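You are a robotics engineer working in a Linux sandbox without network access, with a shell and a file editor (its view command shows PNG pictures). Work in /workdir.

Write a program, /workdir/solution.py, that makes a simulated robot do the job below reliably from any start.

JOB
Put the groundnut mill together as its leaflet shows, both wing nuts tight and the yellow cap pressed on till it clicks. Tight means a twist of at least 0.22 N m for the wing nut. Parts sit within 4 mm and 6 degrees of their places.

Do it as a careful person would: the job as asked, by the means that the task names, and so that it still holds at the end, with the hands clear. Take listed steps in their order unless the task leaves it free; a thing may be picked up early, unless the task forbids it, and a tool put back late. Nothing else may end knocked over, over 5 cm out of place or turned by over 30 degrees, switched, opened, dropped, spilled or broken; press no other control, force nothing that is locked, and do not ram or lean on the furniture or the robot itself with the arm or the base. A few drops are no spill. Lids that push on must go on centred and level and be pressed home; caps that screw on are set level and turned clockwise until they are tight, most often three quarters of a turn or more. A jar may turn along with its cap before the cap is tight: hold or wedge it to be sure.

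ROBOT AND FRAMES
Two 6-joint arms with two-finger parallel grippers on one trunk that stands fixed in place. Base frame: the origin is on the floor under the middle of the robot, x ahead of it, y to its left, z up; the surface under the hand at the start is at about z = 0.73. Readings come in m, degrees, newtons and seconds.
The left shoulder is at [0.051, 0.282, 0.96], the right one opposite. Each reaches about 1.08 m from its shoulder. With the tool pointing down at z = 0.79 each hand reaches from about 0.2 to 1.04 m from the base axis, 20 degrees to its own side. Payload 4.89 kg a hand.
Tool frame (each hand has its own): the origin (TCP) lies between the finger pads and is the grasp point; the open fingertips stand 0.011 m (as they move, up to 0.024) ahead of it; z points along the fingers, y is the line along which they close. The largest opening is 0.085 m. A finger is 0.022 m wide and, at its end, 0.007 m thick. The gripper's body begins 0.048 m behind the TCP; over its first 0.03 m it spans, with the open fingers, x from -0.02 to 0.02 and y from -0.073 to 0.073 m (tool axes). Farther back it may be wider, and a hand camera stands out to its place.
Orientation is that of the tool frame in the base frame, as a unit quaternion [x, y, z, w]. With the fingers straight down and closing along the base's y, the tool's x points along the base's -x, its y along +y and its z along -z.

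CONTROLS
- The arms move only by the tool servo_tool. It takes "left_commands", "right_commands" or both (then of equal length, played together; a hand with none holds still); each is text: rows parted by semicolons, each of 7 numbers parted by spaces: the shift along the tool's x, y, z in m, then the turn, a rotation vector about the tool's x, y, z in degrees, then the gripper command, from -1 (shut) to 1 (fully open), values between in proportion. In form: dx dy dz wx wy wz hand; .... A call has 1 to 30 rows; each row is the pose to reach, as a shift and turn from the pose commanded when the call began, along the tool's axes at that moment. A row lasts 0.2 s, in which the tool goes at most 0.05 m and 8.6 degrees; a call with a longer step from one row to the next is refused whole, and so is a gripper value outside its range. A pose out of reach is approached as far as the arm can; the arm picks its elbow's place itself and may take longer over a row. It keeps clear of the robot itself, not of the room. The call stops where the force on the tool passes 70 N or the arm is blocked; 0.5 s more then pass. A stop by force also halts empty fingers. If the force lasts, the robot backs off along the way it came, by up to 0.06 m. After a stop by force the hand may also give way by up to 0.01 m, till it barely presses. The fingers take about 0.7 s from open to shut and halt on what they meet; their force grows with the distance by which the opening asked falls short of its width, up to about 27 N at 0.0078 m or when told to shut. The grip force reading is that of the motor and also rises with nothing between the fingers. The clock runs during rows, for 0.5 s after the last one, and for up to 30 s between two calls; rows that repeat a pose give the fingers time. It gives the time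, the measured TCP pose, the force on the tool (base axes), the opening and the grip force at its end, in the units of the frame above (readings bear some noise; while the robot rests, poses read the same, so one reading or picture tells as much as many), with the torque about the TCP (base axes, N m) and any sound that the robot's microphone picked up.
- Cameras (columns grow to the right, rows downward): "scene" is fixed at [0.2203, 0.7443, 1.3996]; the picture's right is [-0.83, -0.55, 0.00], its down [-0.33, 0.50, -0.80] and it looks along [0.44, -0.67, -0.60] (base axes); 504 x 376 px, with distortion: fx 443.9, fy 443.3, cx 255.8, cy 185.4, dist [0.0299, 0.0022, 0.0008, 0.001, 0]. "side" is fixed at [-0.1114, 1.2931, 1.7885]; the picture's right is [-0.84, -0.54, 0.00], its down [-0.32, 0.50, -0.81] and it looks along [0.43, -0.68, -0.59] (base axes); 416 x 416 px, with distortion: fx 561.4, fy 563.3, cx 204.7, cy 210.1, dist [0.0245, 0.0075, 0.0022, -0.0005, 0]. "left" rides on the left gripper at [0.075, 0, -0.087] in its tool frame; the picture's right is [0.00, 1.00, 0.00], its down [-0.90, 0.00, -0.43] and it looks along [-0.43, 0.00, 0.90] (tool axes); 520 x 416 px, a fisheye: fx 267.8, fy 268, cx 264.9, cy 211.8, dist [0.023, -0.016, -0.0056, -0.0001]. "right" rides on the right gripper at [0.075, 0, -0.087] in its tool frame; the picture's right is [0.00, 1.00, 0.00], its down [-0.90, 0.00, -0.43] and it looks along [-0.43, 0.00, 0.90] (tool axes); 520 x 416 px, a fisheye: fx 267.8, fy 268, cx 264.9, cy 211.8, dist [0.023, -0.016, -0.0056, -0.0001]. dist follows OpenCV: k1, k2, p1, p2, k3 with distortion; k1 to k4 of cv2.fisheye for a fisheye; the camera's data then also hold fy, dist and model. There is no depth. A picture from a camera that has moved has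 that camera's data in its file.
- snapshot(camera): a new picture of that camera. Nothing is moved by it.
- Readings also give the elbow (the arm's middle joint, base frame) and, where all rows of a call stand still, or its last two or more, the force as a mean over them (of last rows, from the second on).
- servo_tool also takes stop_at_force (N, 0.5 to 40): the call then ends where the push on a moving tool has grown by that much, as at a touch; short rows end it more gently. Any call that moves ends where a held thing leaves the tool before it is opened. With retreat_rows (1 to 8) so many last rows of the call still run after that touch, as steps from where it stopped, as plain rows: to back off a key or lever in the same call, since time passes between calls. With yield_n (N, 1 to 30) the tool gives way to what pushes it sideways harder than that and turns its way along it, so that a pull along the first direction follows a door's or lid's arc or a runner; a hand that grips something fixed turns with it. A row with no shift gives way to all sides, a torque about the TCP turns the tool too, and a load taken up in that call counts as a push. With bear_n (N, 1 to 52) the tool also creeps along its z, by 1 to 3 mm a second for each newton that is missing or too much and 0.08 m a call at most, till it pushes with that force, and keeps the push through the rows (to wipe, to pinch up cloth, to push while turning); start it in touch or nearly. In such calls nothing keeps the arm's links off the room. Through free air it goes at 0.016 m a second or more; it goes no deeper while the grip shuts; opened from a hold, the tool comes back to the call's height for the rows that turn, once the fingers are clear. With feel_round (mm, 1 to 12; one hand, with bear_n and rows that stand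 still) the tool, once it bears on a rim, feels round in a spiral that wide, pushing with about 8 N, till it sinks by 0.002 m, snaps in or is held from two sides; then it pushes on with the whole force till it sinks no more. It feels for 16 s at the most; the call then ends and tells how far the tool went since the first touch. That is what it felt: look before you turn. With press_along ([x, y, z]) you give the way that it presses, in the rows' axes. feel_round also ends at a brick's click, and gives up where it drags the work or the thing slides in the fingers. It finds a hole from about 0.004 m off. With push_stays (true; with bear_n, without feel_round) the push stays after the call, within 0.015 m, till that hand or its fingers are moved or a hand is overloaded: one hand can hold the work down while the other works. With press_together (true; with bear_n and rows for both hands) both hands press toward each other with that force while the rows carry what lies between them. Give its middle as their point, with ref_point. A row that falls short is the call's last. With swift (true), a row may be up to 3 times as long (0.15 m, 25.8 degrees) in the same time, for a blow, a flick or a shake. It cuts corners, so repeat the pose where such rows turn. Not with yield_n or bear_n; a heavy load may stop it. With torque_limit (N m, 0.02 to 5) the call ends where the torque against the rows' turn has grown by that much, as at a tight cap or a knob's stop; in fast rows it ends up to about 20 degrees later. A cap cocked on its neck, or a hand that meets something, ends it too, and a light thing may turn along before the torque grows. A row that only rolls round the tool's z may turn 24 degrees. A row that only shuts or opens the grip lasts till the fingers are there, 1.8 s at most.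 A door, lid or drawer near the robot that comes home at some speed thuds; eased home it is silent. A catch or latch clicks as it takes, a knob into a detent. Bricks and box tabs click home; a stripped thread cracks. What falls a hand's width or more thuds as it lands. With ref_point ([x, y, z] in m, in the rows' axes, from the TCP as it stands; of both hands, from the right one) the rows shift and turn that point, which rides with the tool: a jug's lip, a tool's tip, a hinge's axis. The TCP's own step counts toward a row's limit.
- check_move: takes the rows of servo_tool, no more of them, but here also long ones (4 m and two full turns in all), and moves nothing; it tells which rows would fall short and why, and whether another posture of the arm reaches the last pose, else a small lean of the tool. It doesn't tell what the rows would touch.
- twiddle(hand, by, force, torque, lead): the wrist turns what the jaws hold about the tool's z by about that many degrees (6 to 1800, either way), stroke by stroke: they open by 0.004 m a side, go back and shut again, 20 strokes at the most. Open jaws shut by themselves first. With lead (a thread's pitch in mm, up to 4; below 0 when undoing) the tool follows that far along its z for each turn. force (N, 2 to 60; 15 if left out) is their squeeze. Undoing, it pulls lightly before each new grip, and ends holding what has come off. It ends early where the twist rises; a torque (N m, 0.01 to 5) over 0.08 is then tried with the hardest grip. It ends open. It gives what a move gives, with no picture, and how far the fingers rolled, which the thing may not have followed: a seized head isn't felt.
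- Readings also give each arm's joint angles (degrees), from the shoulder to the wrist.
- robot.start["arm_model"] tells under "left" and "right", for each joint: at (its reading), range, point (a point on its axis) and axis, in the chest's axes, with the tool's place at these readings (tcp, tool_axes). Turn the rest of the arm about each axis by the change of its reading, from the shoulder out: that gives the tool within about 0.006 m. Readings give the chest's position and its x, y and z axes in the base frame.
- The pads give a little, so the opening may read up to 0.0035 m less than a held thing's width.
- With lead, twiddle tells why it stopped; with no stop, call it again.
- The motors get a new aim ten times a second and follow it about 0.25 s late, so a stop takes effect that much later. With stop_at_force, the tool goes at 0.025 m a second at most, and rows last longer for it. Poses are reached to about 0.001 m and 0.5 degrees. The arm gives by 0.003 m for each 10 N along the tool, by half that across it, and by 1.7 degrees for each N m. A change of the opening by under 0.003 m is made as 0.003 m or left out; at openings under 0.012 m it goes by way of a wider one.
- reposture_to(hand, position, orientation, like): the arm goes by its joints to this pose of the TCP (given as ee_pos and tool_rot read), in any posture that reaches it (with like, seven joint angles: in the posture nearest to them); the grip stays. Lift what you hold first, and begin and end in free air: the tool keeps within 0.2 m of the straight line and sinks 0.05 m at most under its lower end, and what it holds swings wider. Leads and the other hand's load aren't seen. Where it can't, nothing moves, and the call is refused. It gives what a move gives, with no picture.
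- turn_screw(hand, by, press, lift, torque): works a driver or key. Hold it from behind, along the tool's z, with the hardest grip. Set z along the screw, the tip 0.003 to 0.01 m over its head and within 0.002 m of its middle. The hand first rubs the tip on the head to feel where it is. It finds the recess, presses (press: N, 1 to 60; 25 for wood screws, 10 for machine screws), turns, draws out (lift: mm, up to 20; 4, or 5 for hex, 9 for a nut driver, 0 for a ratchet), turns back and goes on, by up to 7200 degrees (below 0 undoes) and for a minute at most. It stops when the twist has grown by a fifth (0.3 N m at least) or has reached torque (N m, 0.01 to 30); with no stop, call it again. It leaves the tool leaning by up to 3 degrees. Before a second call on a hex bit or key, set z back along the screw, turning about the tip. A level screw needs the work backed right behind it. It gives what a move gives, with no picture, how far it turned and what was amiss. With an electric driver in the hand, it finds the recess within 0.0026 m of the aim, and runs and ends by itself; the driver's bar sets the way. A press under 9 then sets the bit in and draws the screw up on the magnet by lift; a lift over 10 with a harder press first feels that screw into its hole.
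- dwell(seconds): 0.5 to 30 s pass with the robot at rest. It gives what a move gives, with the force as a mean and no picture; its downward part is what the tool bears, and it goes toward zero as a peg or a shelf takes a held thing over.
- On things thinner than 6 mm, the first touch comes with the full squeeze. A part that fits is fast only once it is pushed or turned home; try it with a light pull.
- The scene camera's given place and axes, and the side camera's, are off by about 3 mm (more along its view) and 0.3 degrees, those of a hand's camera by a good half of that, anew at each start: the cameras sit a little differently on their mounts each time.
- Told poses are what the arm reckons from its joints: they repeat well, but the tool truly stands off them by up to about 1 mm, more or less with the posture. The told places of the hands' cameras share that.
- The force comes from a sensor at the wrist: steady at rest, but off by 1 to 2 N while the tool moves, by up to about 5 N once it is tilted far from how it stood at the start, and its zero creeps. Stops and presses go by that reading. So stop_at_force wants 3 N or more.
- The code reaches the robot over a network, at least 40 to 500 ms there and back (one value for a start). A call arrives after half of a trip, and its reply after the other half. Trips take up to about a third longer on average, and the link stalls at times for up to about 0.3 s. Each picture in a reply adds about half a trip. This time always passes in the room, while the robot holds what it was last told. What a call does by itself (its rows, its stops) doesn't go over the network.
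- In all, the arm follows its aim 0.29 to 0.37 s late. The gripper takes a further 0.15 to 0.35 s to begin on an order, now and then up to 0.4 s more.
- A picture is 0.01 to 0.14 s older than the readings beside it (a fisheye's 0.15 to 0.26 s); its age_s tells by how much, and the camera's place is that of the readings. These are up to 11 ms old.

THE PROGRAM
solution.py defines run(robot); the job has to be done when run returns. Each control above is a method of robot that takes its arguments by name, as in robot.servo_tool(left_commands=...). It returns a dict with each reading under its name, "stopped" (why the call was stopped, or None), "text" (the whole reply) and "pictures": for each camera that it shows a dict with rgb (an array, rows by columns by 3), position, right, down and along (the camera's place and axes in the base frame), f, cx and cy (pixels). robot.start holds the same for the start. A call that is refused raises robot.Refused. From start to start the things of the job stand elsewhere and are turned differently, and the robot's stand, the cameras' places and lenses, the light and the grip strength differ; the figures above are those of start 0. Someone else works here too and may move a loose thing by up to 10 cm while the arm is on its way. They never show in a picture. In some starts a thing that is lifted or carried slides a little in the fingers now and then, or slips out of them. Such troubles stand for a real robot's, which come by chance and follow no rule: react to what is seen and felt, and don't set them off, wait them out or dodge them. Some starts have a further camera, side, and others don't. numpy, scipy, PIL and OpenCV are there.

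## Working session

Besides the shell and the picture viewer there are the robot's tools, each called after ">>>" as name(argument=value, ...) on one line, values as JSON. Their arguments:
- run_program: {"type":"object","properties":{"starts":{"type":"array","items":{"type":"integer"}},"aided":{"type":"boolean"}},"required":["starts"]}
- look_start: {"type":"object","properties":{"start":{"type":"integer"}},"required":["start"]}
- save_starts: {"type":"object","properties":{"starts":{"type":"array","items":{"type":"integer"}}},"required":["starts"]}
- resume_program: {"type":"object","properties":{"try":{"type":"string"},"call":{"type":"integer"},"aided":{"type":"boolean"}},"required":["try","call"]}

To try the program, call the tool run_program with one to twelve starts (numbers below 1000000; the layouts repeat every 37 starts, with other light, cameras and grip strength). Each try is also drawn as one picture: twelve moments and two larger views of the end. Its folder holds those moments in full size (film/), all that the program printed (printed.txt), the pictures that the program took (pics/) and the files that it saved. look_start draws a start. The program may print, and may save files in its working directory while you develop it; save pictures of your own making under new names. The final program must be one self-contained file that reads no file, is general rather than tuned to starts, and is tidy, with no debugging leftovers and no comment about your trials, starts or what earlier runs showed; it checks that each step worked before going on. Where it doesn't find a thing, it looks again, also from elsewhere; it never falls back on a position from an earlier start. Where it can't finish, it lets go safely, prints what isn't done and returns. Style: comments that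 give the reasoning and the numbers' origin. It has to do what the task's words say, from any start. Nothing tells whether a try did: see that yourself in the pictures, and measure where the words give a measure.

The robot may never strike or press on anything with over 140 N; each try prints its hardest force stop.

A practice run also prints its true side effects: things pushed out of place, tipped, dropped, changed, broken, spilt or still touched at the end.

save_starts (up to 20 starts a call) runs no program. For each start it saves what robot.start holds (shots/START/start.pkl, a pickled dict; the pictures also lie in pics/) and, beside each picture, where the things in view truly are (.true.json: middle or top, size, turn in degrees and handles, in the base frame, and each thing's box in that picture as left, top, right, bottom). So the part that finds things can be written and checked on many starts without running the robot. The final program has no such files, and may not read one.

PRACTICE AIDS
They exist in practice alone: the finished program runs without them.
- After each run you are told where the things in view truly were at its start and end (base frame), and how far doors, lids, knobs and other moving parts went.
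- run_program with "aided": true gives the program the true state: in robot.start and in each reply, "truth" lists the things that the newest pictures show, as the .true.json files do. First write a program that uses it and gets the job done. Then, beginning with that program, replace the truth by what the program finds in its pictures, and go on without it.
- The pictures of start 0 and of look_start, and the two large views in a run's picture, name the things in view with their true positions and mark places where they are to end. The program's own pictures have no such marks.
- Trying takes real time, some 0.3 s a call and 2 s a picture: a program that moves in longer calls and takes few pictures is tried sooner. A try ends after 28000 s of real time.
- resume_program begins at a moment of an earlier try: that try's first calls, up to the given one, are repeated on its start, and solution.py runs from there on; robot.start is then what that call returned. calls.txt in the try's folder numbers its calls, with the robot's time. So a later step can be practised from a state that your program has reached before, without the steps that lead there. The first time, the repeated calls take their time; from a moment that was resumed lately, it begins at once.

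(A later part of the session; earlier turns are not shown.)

```bash
cd /workdir && sed -n 360,701p src/i_job.py
```

```text
        return plan is not None or part.kind in BARS and self.drag(part)

    def drag(self, bar):
        """Slides a bar that cannot be taken at its hub, and returns whether it could. It is too heavy to be lifted by an eye."""
        plan = self.take(bar, lambda part: plan_dragging(self.grips(part, rough=True), part, self.relief(part), self.area))
        if plan:
            plan.grip.arm.bring([raised(plan.goal, 0.001)], SLOW, stop_at_force=12)
            self.loose.append(self.let_go(plan.grip.arm))
        return plan is not None

    def make_room(self, part):
        """Moves the neighbour that keeps the hands from a part."""
        def blame(other):
            frees = bool(find_grips(self.arms, part, self.relief(part, other), rough=True))
            return not burdens(other, part), not frees, part.distance(other.skin).min()

        if find_grips(self.arms, part, self.relief(*self.loose), rough=True):
            for other in sorted(neighbours(part, self.loose, 0.18), key=blame):
                if self.stage(other, [part.skin + 0.05 * way for way in (X, -X, Y, -Y)]):
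                    return
        raise Retry(f'there is no way to take the {part.kind.name}')

    # Assembling

    def seat_pose(self, seat, near=None):
        """The seat's pose; with near, at that one of its turns which is nearest to that pose."""
        pose = self.mill[0].pose @ shift(seat.x, 0, seat.z)
        if seat.kind in (SPINDLE, *ON_HEXAGON, CAP):
            guide = self.mounted(BUSH if seat.kind is SPINDLE else SPINDLE).pose
            pose[:2, 3] = guide[:2, 3]
            if seat.kind is not SPINDLE:
                pose = pose @ turn(UP, wrap(yaw_of(guide) - yaw_of(pose), 60))
        if near is None:
            return pose
        off = yaw_of(near) - yaw_of(pose)
        period = 60 if seat.kind is CRANK else 0 if seat.kind is NUT else seat.kind.period
        return pose @ turn(UP, off - wrap(off, period) if period else off)

    def seating_plan(self, part, seat):
        # The crank goes on along the bridge, as the leaflet shows it.
        step = 180 if seat.kind is CRANK else 15 if seat.kind is NUT else seat.kind.period or 15
        goals = [self.seat_pose(seat) @ turn(UP, yaw) for yaw in range(0, 360, step)]
        return plan_seating(self.grips(part), seat, goals, self.relief(part))

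    def is_on_both_posts(self, arm):
        """An eye that is about 1 mm off stays on its post's tip and swings the bar between the pads, with too little force
        to feel; but the camera sees it. The bar goes on in two stages, because from 5 degrees on the other eye wedges."""
        for depth, most in ((0.004, 1.6), (0.007, 3.0)):
            if arm.foot > POST_TOP - depth + 0.0015:
                arm.touch(arm.foot - POST_TOP + depth, force=9)
            self.check_load(arm, arm.look())
            if lean(arm.held.pose) > most:
                return False
        return arm.foot < POST_TOP - 0.004

    def lower(self, arm, seat, goal, rise):
        """Lowers the held part by touch, and returns whether it got well past all its entries."""
        end, low_enough = seat.z + (rise if rise > 0.0015 else -0.004), seat.z + rise + 0.003
        through, is_bar = max(low_enough, seat.entries[-1] - 0.02), seat.kind in BARS
        # Each leg begins by making up for what the last one strayed.
        for z in [*[entry + 0.004 for entry in seat.entries[1:]], POST_TOP - 0.004 if is_bar else end]:
            if arm.bring([raised(goal, z - seat.z)], CREEP, stop_at_force=4):
                break
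        if is_bar and not self.is_on_both_posts(arm):
            return False
        twists = [15, -30, 45] if seat.kind in ON_HEXAGON else [] if is_bar else [0]
        for _ in range(8):
            note('lowered', foot=arm.foot, through=low_enough, arm=arm)  #dbg
            start = arm.foot
            if start < low_enough:
                return True
            if start > through and not is_bar:
                arm.press(8, 3, feel_round=4)
            if arm.foot > end + 0.001:
                arm.touch(arm.foot - end, force=4 if arm.foot > through and not is_bar else 8)
            if arm.foot > start - 0.003:
                if not twists or arm.foot < through:
                    break
                arm.lift(0.003)
                arm.swing(arm.held.pose, twists.pop(0))
                arm.touch(arm.foot - end)
        note('lowered', foot=arm.foot, through=through, arm=arm)  #dbg
        return arm.foot < through

    def draw_off(self, arm, step, foot):
        """Lifts a part that did not go in, and returns whether it came free.

        A bar's eye locks on its post if it is pulled while it presses sideways or is cocked. So the hand first
        gives way by the step, then levels the bar about its upper end.
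        """
        held = arm.held.pose
        place = shift(*held[:3, 3] + (*step[:2], 0)) @ turn(UP, step[2])
        eased, level = place @ shift(*-held[:3, 3]) @ held, place @ turn(UP, yaw_of(held))
        rises = POSTS[1] * np.sin(np.radians(lean(held))), foot - arm.foot
        return not arm.bring([eased, eased, raised(level, min(rises)), raised(level, rises[1])], CREEP, stop_at_force=12)

    def insert(self, seat, plan):
        arm, above = plan.grip.arm, seat.entries[0] + 0.008 - seat.z
        arm.travel(raised(self.seat_pose(seat, plan.goal), above) @ inverse(arm.load.pose), self.relief())
        self.seat_in_doubt = True
        nudge = np.zeros(3)
        for attempt in range(8 if seat.kind in BARS else 4):
            view = arm.look()
            self.check_load(arm, view)
            self.check_base(view, arm.held)
            # A part that has swung far between the pads is taken anew, or the hand would stand otherwise than planned.
            if attempt and angle_between(arm.load.pose, plan.grip.held.pose) > 12:
                break
            goal = shift(*nudge[:2]) @ self.seat_pose(seat, plan.goal) @ turn(UP, nudge[2])
            arm.settle(raised(goal, above) @ inverse(arm.load.pose))
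            free = arm.level_push
            if self.lower(arm, seat, goal, plan.rise):
                return
            # The chamfers push the part the way that it has to go; 1.5 N and 0.1 N m are clear signs.
            step = np.clip((arm.level_push - free) / (1.5, 1.5, 0.1), -1, 1) * NUDGE
            nudge += step + self.random.uniform(-0.5, 0.5, 3) * NUDGE * (attempt > 1)
            note('nudge', why=f'{step / NUDGE} {nudge * (1000, 1000, 1)}')  #dbg
            if not self.draw_off(arm, step, seat.z + above):
                break
        raise Retry(f'the {seat.kind.name} does not go in')

    def fill(self, seat):
        """One move toward filling the seat: puts its part in, or brings that where it can be taken from."""
        def urgency(part):
            others = [p for p in self.loose if p.kind is not part.kind]
            return (part.pose[2, 3] < TABLE + seat.z + 0.004 or length(part.middle[:2] - self.seat_pose(seat)[:2, 3]) > 0.02,
                    not any(burdens(part, p) for p in neighbours(part, others, 0.15)),
                    min([1, *[p.distance(part.skin).min() for p in others]]))

        candidates = sorted((p for p in self.loose if p.kind is seat.kind), key=urgency)
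        hoppers = [p for p in self.loose if p.kind is HOPPER and is_upright(p)]
        if not candidates and hoppers and seat.kind in (BUSH, WORM, SPACER) and self.setbacks % 3 == 2:
            # A slim part that falls into the hopper stands in its spout, unseen until that is lifted off it.
            self.loose.append(Part(seat.kind, hoppers[0].pose))
            if self.stage(hoppers[0]):
                return
        if not candidates:
            self.seat_in_doubt = True
            raise Retry(f'the {seat.kind.name} is not to be seen')
        for part in candidates:
            plan = self.take(part, lambda p: self.seating_plan(p, seat), for_mill=True)
            if plan:
                break
        else:
            self.detours += 1
            if self.detours % 4 == 0:
                raise Retry(f'there is no way to put the {seat.kind.name} in')
            if not any(self.stage(part) for part in candidates):
                self.make_room(candidates[0])
            return
        arm = plan.grip.arm
        self.insert(seat, plan)
        if seat.kind is CRANK:
            self.align_crank(arm, arm.held)
        part = self.let_go(arm, plan.grip.opening)
        if seat.kind in ON_HEXAGON:
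            spindle = self.mounted(SPINDLE)
            spindle.pose = spindle.pose @ turn(UP, wrap(yaw_of(part.pose) - yaw_of(spindle.pose), 60))
        self.mill.append(Part(seat.kind, self.seat_pose(seat, part.pose)))
        if not self.check_seat(arm, part.pose):
            raise Retry(f'the {seat.kind.name} is not in its seat')

    def askew(self, crank):
        return wrap(yaw_of(crank.pose) - yaw_of(self.mill[0].pose), 180)

    def align_crank(self, arm, crank):
        """Turns the gripped crank along the bridge. The spindle follows with 8 degrees of play, which a swing to both sides evens out."""
        arm.swing(crank.pose, *np.subtract((7, -7, 0), self.askew(crank)))

    def check_crank(self):
        """The crank spins freely, so a brush can have turned it since it was put on. The fingers still reach its hub past the cap."""
        crank = self.mounted(CRANK)
        for _ in range(3):
            views = self.study_mill(self.active)
            tries = [Part(CRANK, crank.pose @ turn(UP, yaw)) for yaw in range(0, 360, 20)]
            support, seen = best_fit(tries, views, (0.0007, 0.0007, 0.0015, 0, 0, 6), neighbours(crank, self.mill), crank.pose)
            note('crank', part=seen, views=views, support=support, before=crank.pose, zero=float(self.askew(seen)))  #dbg
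            if not is_shown(seen, views, support):
                break
            crank.pose = crank.pose @ turn(UP, yaw_of(seen.pose) - yaw_of(crank.pose))
            if abs(self.askew(crank)) < 3:
                return
            plan = plan_seating(self.grips(crank), SEATS[-2], [crank.pose @ turn(UP, -self.askew(crank))], self.relief(crank))
            if plan is None:
                break
            grip, arm = plan.grip, plan.grip.arm
            self.use(arm)
            arm.travel(raised(grip.pose, grip.hover), self.relief(), grip.opening)
            self.close_on(arm, grip.pose, CRANK, grip.width)
            self.align_crank(arm, crank)
            arm.set_fingers(grip.opening)
            arm.lift(grip.hover)
            crank.pose = plan.goal
        raise Retry('the crank does not stand along the bridge')

    def tighten(self, nut):
        """Runs a wing nut down in half turns, then tightens it in small steps against the wrist's reading.

        At the edge of its reach the hand leans by a few degrees; the pads then rock on the nut like a universal joint.
        """
        hold, seated = HOLDS[NUT], TABLE + self.seat.z - THREAD
        arm = self.arm_for(nut.middle + 0.04 * UP)
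        if arm is not self.studied_by:
            self.study_mill(arm)
        poses = [raised(nut.pose, 0.015) @ grip_pose((0, 0, hold.height), yaw, 0, hold.width) for yaw in hold.yaws]
        over = arm.leaned(max(poses, key=lambda p: (arm.posture(p)[2] < 160, arm.posture(p)[2])), fingertip(hold.width) - 0.003)
        if over is None:
            raise Retry('the wing nut is out of reach')
        arm.travel(over, self.relief(), round(hold.width + 2 * hold.gap, 3))
        self.seat_in_doubt = True
        self.close_on(arm, raised(over, 0.012 * np.sin(np.radians(lean(over))) - 0.015), NUT, hold.width)
        turned, zero, lowest = 0.0, arm.twist, arm.pose[2, 3] + seated - nut.pose[2, 3] + 0.0005

        def regrip():
            """Half a turn back the wings stand as before."""
            arm.set_fingers(WINGS_FREE)
            arm.roll(-180, sink=arm.pose[2, 3] - lowest if turned > 500 else 0.0)
            arm.set_fingers(0.0)
            if abs(arm.opening - hold.width) > 0.004:
                arm.set_fingers(WINGS_FREE)
                raise Retry('the fingers lost the wing nut')

        # It is pressed lightly until the thread has caught, and turned more slowly toward the end.
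        while turned < 3600:
            before = arm.posture(arm.pose)[2]
            if before < -15:
                regrip()
                continue
            stroke, pressing = min(180, before + 160), {'bear_n': 4} if turned < 500 else {}
            stopped = arm.roll(stroke, 22 if turned < 1500 else 9, PITCH * stroke / 360, torque_limit=0.12, **pressing)
            turned += before - arm.posture(arm.pose)[2]
            note('stroke', arm=arm, turned=turned, zero=zero)  #dbg
            if stopped and abs(arm.twist - zero) > 0.08:
                break
        for _ in range(60):
            if abs(arm.twist - zero) > TIGHT_NUT:
                break
            if arm.posture(arm.pose)[2] < -MOST_ROLL + 4:
                regrip()
            arm.roll(3)
        tight = abs(arm.twist - zero) > TIGHT_NUT
        note('tight', arm=arm, zero=float(arm.twist - zero), turned=turned)  #dbg
        arm.set_fingers(WINGS_FREE)
        arm.lift(0.03)
        if not tight:
            raise Retry('the wing nut does not get tight')
        if not self.check_seat(arm) or self.mill[-1].pose[2, 3] > seated + 0.004:
            self.seat_in_doubt = True
            raise Retry('the wing nut is not down on the bridge')

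    def press_cap(self, cap):
        """Presses the cap home with the shut fingertips; its catch takes about 14 N."""
        arm = self.active
        tips = cap.pose[:3, 3] + (CAP.height + 0.008) * UP
        over = arm.aimed(tips + fingertip(0) * UP, np.copysign(90, arm.posture(arm.pose)[2]))
        if arm.spare(over) < 0:
            # A leaning hand presses with its nearer finger, whose middle lies 5 mm off its own.
            over = arm.leaned(shift(*0.005 * arm.posture(over)[0]) @ over, fingertip(0))
        if over is None:
            raise Retry('the cap is out of reach')
        arm.travel(over, self.relief(), 0.0)
        arm.touch(0.018)
        for force in (24, 34):
            arm.press(force, 10)
            top = apply(arm.pose, fingertip(0) * UP)[2] - TABLE
            note('pressed', arm=arm, clicked=arm.snapped, top=top)  #dbg
            if arm.snapped:
                break
        arm.lift(0.04)
        if not arm.snapped and abs(top - CAP_HOME) > 0.0015:
            self.seat_in_doubt = True
            raise Retry('the cap has not clicked')

    def advance(self):
        if len(self.mill) > self.done + 1:
            if self.seat.kind is NUT:
                self.tighten(self.mill[-1])
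            elif self.seat.kind is CAP:
                self.press_cap(self.mill[-1])
                self.check_crank()
            self.done += 1
            self.setbacks = self.detours = 0
        # Once the pan has left its place there is room for what has to come out from behind the mill.
        elif self.done < 2 or not any(self.stage(part) for part in self.hemmed_in if part in self.loose):
            for arm in self.arms:
                arm.snapped = False
            self.fill(self.seat)

    def recover(self):
        """Frees the hands, and has a new look at the seat or at everything."""
        for arm in self.arms:
            if arm.load:
                self.put_back(arm)
        if self.seat_in_doubt:
            arm = self.arm_for(self.seat_pose(self.seat)[:3, 3] + 0.05 * UP)
            try:
                if self.check_seat(arm):
                    return
            except Retry:
                self.survey()
                self.check_seat(arm)
                return
        self.survey()

    def run(self):
        step = self.survey
        step = resumed(self, step)  #dbg
        for _ in range(100):
            try:
                checkpoint(self, step)  #dbg
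                step()
                if self.done == len(SEATS):
                    return
                step = self.advance
            except Retry as trouble:
                print(f'Trying again: {trouble}.')
                note('retry', why=str(trouble))  #dbg
                self.setbacks += 1
                if self.setbacks > 7:
                    raise GiveUp(trouble)
                step = self.recover
        raise GiveUp('it takes too many moves')

    def finish(self):
        """Puts down what a hand still holds, and takes both hands out of the way."""
        for arm in sorted(self.arms, key=lambda a: a is not self.active):
            with contextlib.suppress(Retry):
                if arm.load:
                    self.put_back(arm)
            with contextlib.suppress(Retry):
                self.park(arm)


def run(robot):
    job = Job(robot)
    try:
        job.run()
        print('The mill is together.')
    except GiveUp as why:
        print(f'Not done, because {why}. Still to mount:', ', '.join(seat.kind.name for seat in SEATS[job.done:]))
    finally:
        job.finish()
```

```bash
cd /workdir && cat src/g_arm.py src/f_stereo.py src/c_gripper.py
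```

```text
# --------------------------------------------------------------------------------------- obstacles

TIGHT, SNUG, ROOMY = 0.003, 0.006, 0.015  # sideways margins


class Relief:
    """The height of what stands on the table, cell by cell.

    Each thing counts as a column down to the table, so a hand that is clear at some pose can also come
    and go straight from above.
    """
    CORNER, CELL, SIZE = np.array([0.0, -0.8]), 0.0015, np.array([900, 1200])

    def __init__(self, *clouds):
        points = np.vstack([np.empty((0, 3)), *clouds])
        self.tops = {0: np.full(self.SIZE, TABLE, np.float32)}
        np.maximum.at(self.tops[0], self.cells(points), points[:, 2])

    def cells(self, points):
        return tuple(np.clip(((points[:, :2] - self.CORNER) / self.CELL).astype(int), 0, self.SIZE - 1).T)

    def height_map(self, margin):
        if margin not in self.tops:
            size = 2 * round(margin / self.CELL) + 1
            self.tops[margin] = cv2.dilate(self.tops[0], cv2.getStructuringElement(cv2.MORPH_ELLIPSE, (size, size)))
        return self.tops[margin]

    def height(self, points, margin):
        return self.height_map(margin)[self.cells(points)]

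    def lift(self, points, margin):
        """How far the points have to rise to be clear; less than 0 if they are."""
        return (self.height(points, margin) - points[:, 2]).max()

    def exposure(self, points):
        """From 0 to 1, how much stands near each point that a falling part could knock over or be caught in."""
        return np.minimum((self.height(points, 2 * ROOMY) - TABLE) / 0.03, 1)


# -------------------------------------------------------------------------------------------- arms
# The links' sizes are those of robot.start['arm_model'].

UPPER_ARM, FOREARM = 0.425, 0.392
SPAN = 0.809  # shoulder to the forearm's end, with the elbow still bent by 16 degrees
SLACK = 0.004  # by which a pose on the way may lie beyond that
WRIST = 0.242  # from the TCP back to the wrist
WRIST_AHEAD, WRIST_ASIDE = 0.100, 0.134  # from the forearm's end to the wrist
MOST_ROLL = 168  # the last joint ends at 175
BRISK, STEADY, SLOW, CREEP = 0.04, 0.025, 0.005, 0.003  # per row of 0.2 s


def raised(pose, z):
    return shift(z=z) @ pose


def carried(opening, load):
    """The points of a hand and of what it holds, in the tool frame."""
    return np.vstack([hand_points(opening), *([load.skin] if load else [])])


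def block(low, high):
    """Points on a block's faces, so close that the spindle's tip, widened by SNUG, cannot pass between them."""
    points = np.stack(np.meshgrid(*[np.linspace(a, b, 2 + int((b - a) / 0.0125)) for a, b in zip(low, high)]), -1).reshape(-1, 3)
    return points[((points == low) | (points == high)).any(axis=1)]


ANY_OPENING = np.vstack([hand_points(0.0), hand_points(OPEN)])
# Blocks round the forearm's front and the two wrist links, each from its outer joint; x runs along the link.
LINKS = (block((-0.25, -0.07, -0.06), (0.047, 0.07, 0.0)), block((-0.16, -0.05, -0.047), (-0.05, 0.05, 0.047)),
         block((-0.05, -0.047, -0.06), (0.047, 0.047, 0.095)))


class Arm:
    def __init__(self, robot, name):
        self.robot, self.name, self.side = robot, name, 1 if name == 'left' else -1
        self.shoulder = np.add(robot.start['chest position'], robot.start['arm_model'][name]['point'][0])
        self.wood = np.array([165.0, 125.0, 108.0])
        self.asked = OPEN
        self.load = None  # the part in the fingers, its pose in the tool frame
        self.snapped = False
        self.read(robot.start)
        self.mount = inverse(self.pose) @ camera_pose(robot.start['pictures'][name])

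    def read(self, reply):
        self.pose = shift(*reply[f'{self.name}_ee_pos'])
        self.pose[:3, :3] = Rotation.from_quat(reply[f'{self.name}_tool_rot']).as_matrix()
        self.opening = np.clip(reply[f'{self.name}_grip_width'], 0, OPEN)
        self.twist = np.dot(reply[f'{self.name}_moment'], self.pose[:3, 2])
        self.level_push = np.r_[reply[f'{self.name}_force'][:2], reply[f'{self.name}_moment'][2]]  # along x and y, and about z
        self.snapped |= 'heard: snap' in reply['text']

    @property
    def held(self):
        return Part(self.load.kind, self.pose @ self.load.pose)

    @property
    def foot(self):
        """The height of the held part's foot over the table."""
        return self.held.pose[2, 3] - TABLE

    def look(self):
        return note_view(self, self.robot.snapshot(camera=self.name))  #dbg
        return View(self.robot.snapshot(camera=self.name)['pictures'][self.name], self)

    # What the arm can reach, and where its links are then

    def posture(self, pose):
        """The level direction of the arm's plane, the forearm's end, and the last joint's angle (anticlockwise)."""
        z = pose[:3, 2]
        out = pose[:3, 3] - WRIST * z - self.shoulder
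        facing = np.arctan2(out[1], out[0]) + self.side * np.arcsin(min(1, WRIST_ASIDE / length(out[:2])))
        ahead, left = np.array([np.cos(facing), np.sin(facing), 0]), np.array([-np.sin(facing), np.cos(facing), 0])
        link = unit(np.cross(z, left))
        end = self.shoulder + out - WRIST_AHEAD * link + self.side * WRIST_ASIDE * left
        return ahead, end, -np.degrees(np.arctan2(link @ pose[:3, 1], -link @ pose[:3, 0]))

    def spare(self, pose):
        """How much farther the arm could stretch at the pose; less than 0 if it cannot take the pose."""
        ahead, end, roll = self.posture(pose)
        if abs(roll) > MOST_ROLL or pose[2, 2] > -0.45 or (end - self.shoulder) @ ahead < 0.12:
            return -1.0
        return SPAN - length(end - self.shoulder)

    def limbs(self, pose):
        """Points on the forearm and the wrist."""
        ahead, end, _ = self.posture(pose)
        out = end - self.shoulder
        span = min(length(out), SPAN)
        rise = np.arctan2(out[2], out @ ahead) + np.arccos((UPPER_ARM ** 2 + span ** 2 - FOREARM ** 2) / (2 * UPPER_ARM * span))
        elbow = self.shoulder + UPPER_ARM * (np.cos(rise) * ahead + np.sin(rise) * UP)
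        left, wrist = np.cross(UP, ahead), apply(pose, -WRIST * UP)
        link = unit(np.cross(pose[:3, 2], left))
        frames = (end, unit(end - elbow), left), (wrist, link, left), (wrist, link, np.cross(pose[:3, 2], link))
        return np.vstack([at + points @ (x, y, np.cross(x, y)) for points, (at, x, y) in zip(LINKS, frames)])

    def aimed(self, position, roll):
        """The pose with the fingers down at the position, rolled from the arm's plane."""
        facing = heading(self.posture(shift(*position) @ DOWN)[0])
        return shift(*position) @ turn(UP, facing + roll) @ DOWN

    def drawn_in(self, position, roll):
        """Like aimed, but nearer to the shoulder if the position is out of reach."""
        inward = unit((self.shoulder - position) * (1, 1, 0))
        poses = (self.aimed(position + way * inward, roll) for way in np.arange(0, 0.5, 0.005))
        return next((pose for pose in poses if self.spare(pose) > 0.002), self.aimed(position, roll))

    def leaned(self, pose, pivot=0.0):
        """The pose, leaning outward as little as brings it within reach (a degree gains 4 mm), or None.

        It turns about the point that lies pivot ahead of the TCP.
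        """
        about, axis = shift(*apply(pose, pivot * UP)), np.cross(self.posture(pose)[0], UP)
        poses = (about @ turn(axis, degrees) @ inverse(about) @ pose for degrees in range(25))
        return next((pose for pose in poses if self.spare(pose) >= 0), None)

    def over(self, pose, z):
        """The pose raised to the height z, or as near to it as the arm reaches."""
        poses = (raised(pose, rise) for rise in np.linspace(max(0, z - pose[2, 3]), 0, 12))
        return next((high for high in poses if self.spare(high) > -SLACK), pose)

    # Paths

    def split(self, pose):
        """Position, tilt (a level rotation vector) and yaw, the yaw counted as the last joint has to turn."""
        tilt = unit(np.cross(pose[:3, 2], UP)) * (180 - lean(pose))
        ahead, _, roll = self.posture(pose)
        about = heading(ahead) + roll
        return np.r_[pose[:3, 3], tilt, about + wrap(heading(-(turn(tilt, -1) @ pose)[:3, 0]) - about)]

    def line(self, start, goal, pace):
        """Poses after start up to goal; a row may turn by 8.6 degrees."""
        a, b = self.split(start), self.split(goal)

        def divided(rows):
            return [shift(*p[:3]) @ turn(p[3:6], 1) @ turn(UP, p[6]) @ DOWN for p in np.linspace(a, b, rows + 1)]

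        turned = 4 * max(itertools.starmap(angle_between, itertools.pairwise(divided(4))))
        return divided(1 + int(max(length((b - a)[:3]) / pace, turned / 7.8)))[1:]

    def bypasses(self, ends, relief):
        """Some places by way of which a load passes over bare table, neither near its front edge nor out of reach."""
        places = grid(ends.min(0) - 0.12 * (X + Y), ends.max(0) + 0.12 * (X + Y), 0.03)[:, :, 0].reshape(-1, 3)
        reach = max(0.8, *length((ends - self.shoulder)[:, :2]))
        places = places[(places[:, 0] > min(0.55, *ends[:, 0])) & (length((places - self.shoulder)[:, :2]) < reach)]
        exposures = [np.mean([relief.exposure(points) for points in np.linspace(places, end, 20)], axis=0) for end in ends]
        costs = sum(length((places - end)[:, :2]) * (1 + 4 * exposure) for end, exposure in zip(ends, exposures))
        return places[np.argsort(costs)[:12:3]]

    def route(self, start, goal, relief, body, low):
        """Poses from above start to above goal at which the body's points clear the relief, or None.

        An empty hand stays high. A load stays low, and goes round things rather than over them.
        """
        level = (min if low else max)(start[2, 3], goal[2, 3])

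        def least_height(pose):
            return pose[2, 3] + 0.012 + max(relief.lift(apply(pose, body), ROOMY), relief.lift(self.limbs(pose), ROOMY))

        def cleared(pose, least):
            high = self.over(raised(pose, least - pose[2, 3]), level)
            if self.spare(high) > -SLACK:
                return high
            for _ in range(3):
                high = self.leaned(raised(pose, least - pose[2, 3]))
                if high is None or least_height(high) < least + 0.002:
                    return high
                least = least_height(high)
            return None

        def by_way_of(place):
            first, second = length((ends - place)[:, :2])
            via = straight[round((len(straight) - 1) * first / (first + second))].copy()
            via[:2, 3] = place[:2]
            return self.line(start, via, STEADY) + self.line(via, goal, STEADY)

        straight, ends = self.line(start, goal, STEADY), np.array([start[:3, 3], goal[:3, 3]])
        across, inward = unit(np.cross(ends[1] - ends[0], UP)), unit((self.shoulder - ends.mean(0)) * (1, 1, 0))
        places = [*ends.mean(0) + (0.1 * across, -0.1 * across, 0.08 * inward, 0.16 * inward)]
        routes = []
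        for poses in itertools.chain([straight], map(by_way_of, [*self.bypasses(ends, relief), *places] if low else places)):
            poses = [start, *poses]
            # The arm rounds corners, so it rises a row early; and it does not dip between two obstacles.
            need = ndimage.maximum_filter1d([least_height(pose) for pose in poses], 3)
            need = np.minimum(np.maximum.accumulate(need), np.maximum.accumulate(need[::-1])[::-1])
            poses = list(map(cleared, poses, need))
            if all(pose is not None for pose in poses):
                if not low:
                    return poses
                track = np.array(poses)[:, :3, 3]
                routes.append(((track[:, 2] - level + 0.05 + 0.2 * relief.exposure(track)).sum(), poses))
        return min(routes, key=lambda r: r[0])[1] if routes else None

    # Moves

    def send(self, steps, **options):
        """Plays steps that are given in the tool frame. Returns whether one of the options ended the call."""
        command, width = 2 * self.asked / OPEN - 1, self.opening
        rows = [(*T[:3, 3], *Rotation.from_matrix(T[:3, :3]).as_rotvec(degrees=True), command) for T in steps]
        text = '; '.join(' '.join(f'{value:.5f}' for value in row) for row in rows)
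        try:
            reply = self.robot.servo_tool(**{f'{self.name}_commands': text}, **options)
        except self.robot.Refused as why:
            raise Retry(f'a move was refused ({why})')
        self.read(reply)
        note_call(self, steps, options, reply)  #dbg
        why = reply['stopped'] or ''
        if self.load and ('left the tool' in why or self.opening < 0.0015):
            kind, self.load = self.load.kind, None
            self.set_fingers(min(round(width + 0.014, 3), OPEN))  # lest they catch it again by some corner
            raise Retry(f'the {kind.name} slipped out of the fingers')
        if 'blocked' in why or 'its limit' in why:
            raise Retry(f'the {self.name} arm met something')
        return bool(why)

    def follow(self, poses, pace, **options):
        """Goes through the poses, and returns whether it stopped at a touch.

        Steps are taken from the measured pose, so each call also makes up for what the last one missed.
        """
        rows = [row for a, b in itertools.pairwise([self.pose, *poses]) for row in self.line(a, b, pace)]
        rows += rows[-1:] * 2  # the arm is 0.3 s behind its aim, and a picture another 0.2 s
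        while rows:
            # A row's turn is told as a rotation vector, which is unique only below half a turn.
            count = (np.cumsum(list(map(angle_between, [self.pose, *rows], rows[:30]))) < 175).sum()
            if self.send([inverse(self.pose) @ row for row in rows[:count]], **options):
                return True
            rows = rows[count:]
        if length((self.pose - poses[-1])[:3, 3]) > 0.005:
            raise Retry(f'the {self.name} arm fell short')
        return False

    def bring(self, poses, pace, **options):
        """Like follow, for poses of the held part."""
        return self.follow([pose @ inverse(self.load.pose) for pose in poses], pace, **options)

    def travel(self, goal, relief, opening=OPEN, **guard):
        """Up, across and down to the goal; by touch where it comes down close beside something.

        An empty hand takes on the given opening once it is up.
        """
        def go(poses, pace, **options):
            if self.follow(poses, pace, **options):
                raise Retry(f'the {self.name} hand met something')

        shape = carried(round(self.opening, 3) if self.load else opening, self.load)
        poses = self.route(self.pose, goal, relief, shape if self.load else ANY_OPENING, self.load is not None)
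        if poses is None:
            raise Retry(f'the {self.name} arm has no free way')
        if poses[0][2, 3] > self.pose[2, 3] + 0.003:
            go([self.over(self.pose, poses[0][2, 3]), poses[0]], STEADY, **guard)
        if not self.load:
            self.asked = opening
        go([*poses, self.over(goal, poses[-1][2, 3])], STEADY if self.load else BRISK, **guard)
        left = self.pose[2, 3] - goal[2, 3]
        close = np.clip(relief.lift(apply(goal, shape), SNUG) + 0.006, 0, max(0, left))
        if abs(left - close) > 0.002:
            go([raised(goal, close)], STEADY, **guard)
        if close > 0.002:
            go([goal], SLOW, stop_at_force=8)

    def settle(self, goal):
        """The joints have about 0.5 mm of slack, so the hand comes to an exact pose from the same side each time."""
        back = self.over(shift(y=0.002 * self.side) @ goal, goal[2, 3] + 0.008)
        self.follow([back, back, self.over(goal, goal[2, 3] + 0.006), goal], STEADY)

    def lift(self, height):
        top = self.over(self.pose, self.pose[2, 3] + height)
        self.send([inverse(self.pose) @ row for row in self.line(self.pose, top, 0.01)])

    def touch(self, depth, pace=CREEP, force=4):
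        """Straight down by depth; returns whether it met something on the way."""
        return self.follow([raised(self.pose, -depth)], pace, stop_at_force=force)

    def press(self, force, rows, **options):
        return self.send([np.eye(4)] * rows, bear_n=force, press_along=list(-self.pose[2, :3]), **options)

    def roll(self, degrees, pace=22, sink=0.0, **options):
        """Turns about the tool's z (clockwise, seen from above) and sinks meanwhile."""
        shares = np.linspace(0, 1, 1 + int(np.ceil(abs(degrees) / pace)))[1:]
        return self.send([shift(*-sink * s * self.pose[2, :3]) @ turn(UP, degrees * s) for s in (*shares, 1, 1)], **options)

    def swing(self, pivot, *angles):
        """Turns about the z axis of the pivot, to each of the angles in turn."""
        grip = inverse(pivot) @ self.pose
        for a, b in itertools.pairwise((0, *angles)):
            self.follow([pivot @ turn(UP, angle) @ grip for angle in np.linspace(a, b, 2 + int(abs(b - a) / 5))[1:]], STEADY)

    def set_fingers(self, opening):
        if opening != self.asked:
            self.asked = opening
            self.send([np.eye(4)] * 4)


def stereo_points(near, far):
    """Points on the surfaces that two views show, the second taken a little further along x.

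    Both are mapped onto the table's plane, where a thing's height turns into a shift along x.
    """
    pixel = 0.0015
    plane = grid(near.eye * (1, 1, 0) + (-0.3, -0.5, TABLE), near.eye * (1, 1, 0) + (0.65, 0.5, TABLE), pixel)[:, :, 0].swapaxes(0, 1)
    images, masks = zip(*[(sample(v.rgb, p).astype(np.uint8), sample(v.unscreened, p) > 0.99)
                          for v in (near, far) for p in [v.project(plane)]])
    matcher = cv2.StereoSGBM_create(-24, 96, 5, P1=400, P2=2400, disp12MaxDiff=1, uniquenessRatio=15,
                                    speckleWindowSize=60, speckleRange=1)
    pad = ((0, 0), (72, 24), (0, 0))
    disparity = matcher.compute(*[np.pad(image, pad) for image in images])[:, 72:-24] / 16
    # Only where the picture changes along x is the shift measured rather than guessed.
    contrast = length(cv2.Sobel(images[0], cv2.CV_32F, 1, 0)) / 14
    rows, columns = np.nonzero(masks[0] & (disparity > 0.5) & (contrast > 3))
    seen = masks[1][rows, np.maximum(columns - disparity[rows, columns].astype(int), 0)]
    rows, columns = rows[seen], columns[seen]
    base = length(far.eye - near.eye)
    return near.eye + (plane[rows, columns] - near.eye) * (base / (base + pixel * disparity[rows, columns]))[:, None]


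def map_surfaces(views):
    """Points, one per 6 mm cell, of all that rises from the table and that two pairs of views agree on."""
    clouds = [stereo_points(near, far) for near, far in zip(views[::2], views[1::2])]
    clouds = [c[c[:, 2] > TABLE + 0.015] for c in clouds]
    clouds = [c[np.unique(c // 0.003, axis=0, return_index=True)[1]] for c in clouds]
    points = np.vstack(clouds)
    votes = sum(cKDTree(c).query(points, k=[3], distance_upper_bound=0.006)[0][:, 0] < 1 for c in clouds)
    points = points[votes >= 2]
    return points[np.unique(points // 0.006, axis=0, return_index=True)[1]]


def without_strays(points):
    """Fewer than seven points together are noise."""
    return points[cKDTree(points).query(points, k=[7], distance_upper_bound=0.015)[0][:, 0] < 1]


# ---------------------------------------------------------------------------------------- gripper

OPEN = 0.085
PALM = 0.048  # from the TCP back to the gripper's body
PAD = 0.011  # half a finger's width
CAMERA = Box((-0.056, 0.098), (-0.017, 0.017), (-0.116, -0.08))  # with its bracket
SIGHT = np.linspace((0.075, 0, -0.087), (0, 0, 0.01), 40)  # from the lens to the fingertips
DOWN = turn(Y, 180)


def fingertip(opening):
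    """How far the tips stand ahead of the TCP: they swing on 57.5 mm links, from 11 mm open to 24 mm shut."""
    return np.sqrt(0.0575 ** 2 - (opening / 2 - 0.0057) ** 2) - 0.0333


class Link:
    """A finger link: a flat bar with round ends between two (y, z) points."""

    def __init__(self, a, b, radius, half_width):
        self.a, self.b, self.radius, self.half_width = np.array(a), np.array(b), radius, half_width
        self.low = np.r_[-half_width, np.minimum(a, b) - radius]
        self.high = np.r_[half_width, np.maximum(a, b) + radius]

    def distance(self, points):
        p, along = points[..., 1:] - self.a, self.b - self.a
        side = length(p - np.clip(p @ along / (along @ along), 0, 1)[..., None] * along) - self.radius
        end = abs(points[..., 0]) - self.half_width
        return np.hypot(np.maximum(side, 0), np.maximum(end, 0)) + np.minimum(np.maximum(side, end), 0)


def gripper(opening):
    """The hand in the tool frame, without its camera; sizes from the task's text and the hand's own pictures."""
    tip, face = fingertip(opening), opening / 2
    swing = np.arcsin(0.0368 / 0.0575) - np.arcsin((face - 0.0057) / 0.0575)
    knuckle = np.array([face + 0.0078, tip - 0.048])
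    back = knuckle + (0.018, -0.0035)
    elbow = np.array([0.0306, -0.0837]) + 0.0318 * np.array([np.cos(swing - 0.13), np.sin(swing - 0.13)])
    solids = [Box((-0.02, 0.02), (-0.03, 0.03), (-0.1, -PALM)), Round(0.038, (-0.15, -0.078))]
    for side in (-1, 1):
        m = np.array([side, 1])
        solids += [Box((-0.011, 0.011), sorted(side * np.array([face, face + 0.007])), (tip - 0.0375, tip)),
                   Link(m * (face + 0.007, tip - 0.012), m * knuckle, 0.005, 0.007),
                   Link(m * knuckle, m * back, 0.006, 0.008),
                   Link(m * (0.0135, -0.0772), m * knuckle, 0.006, 0.02),
                   Link(m * elbow, m * back, 0.006, 0.014),
                   Link(m * (0.0306, -0.0837), m * elbow, 0.007, 0.014)]
    return Shape(*solids)


@functools.cache
def hand_points(opening):
    """Points about 5 mm apart on the hand and its camera, in the tool frame."""
    points = []
    for solid in (*gripper(opening).solids, CAMERA):
        axes = [np.linspace(a, b, 2 + int((b - a) / 0.005)) for a, b in zip(solid.low, solid.high)]
        block = np.stack(np.meshgrid(*axes), -1).reshape(-1, 3)
        points.append(block[abs(solid.distance(block) + 0.0015) < 0.0025])
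    return np.vstack(points)


class FingerEdges:
    """The edges of the wide open fingers that the hand's own camera shows, in the tool frame."""
    ENDS = np.array([[(0.0113, 0.0491, -0.0235), (0.0113, 0.0491, 0.0065)], [(0.0113, 0.0440, -0.0235), (0.0113, 0.0440, 0.0065)],
                     [(0.0108, 0.0440, 0.0079), (0.0108, 0.0490, 0.0079)], [(0.0113, 0.0450, -0.0269), (0.0113, 0.0490, -0.0269)],
                     [(0.0063, 0.0425, 0.0105), (-0.0057, 0.0425, 0.0105)], [(-0.0107, 0.0426, 0.0035), (-0.0107, 0.0426, -0.0175)]])

    def edges(self, eye):
        ends = np.vstack([self.ENDS, self.ENDS * (1, -1, 1)])
        return np.vstack([np.linspace(a, b, 10) for a, b in ends]), np.repeat(unit(ends[:, 1] - ends[:, 0]), 10, axis=0)

    def hides(self, points, eye):
        return np.zeros(len(points), bool)


FINGER_EDGES = FingerEdges()
```

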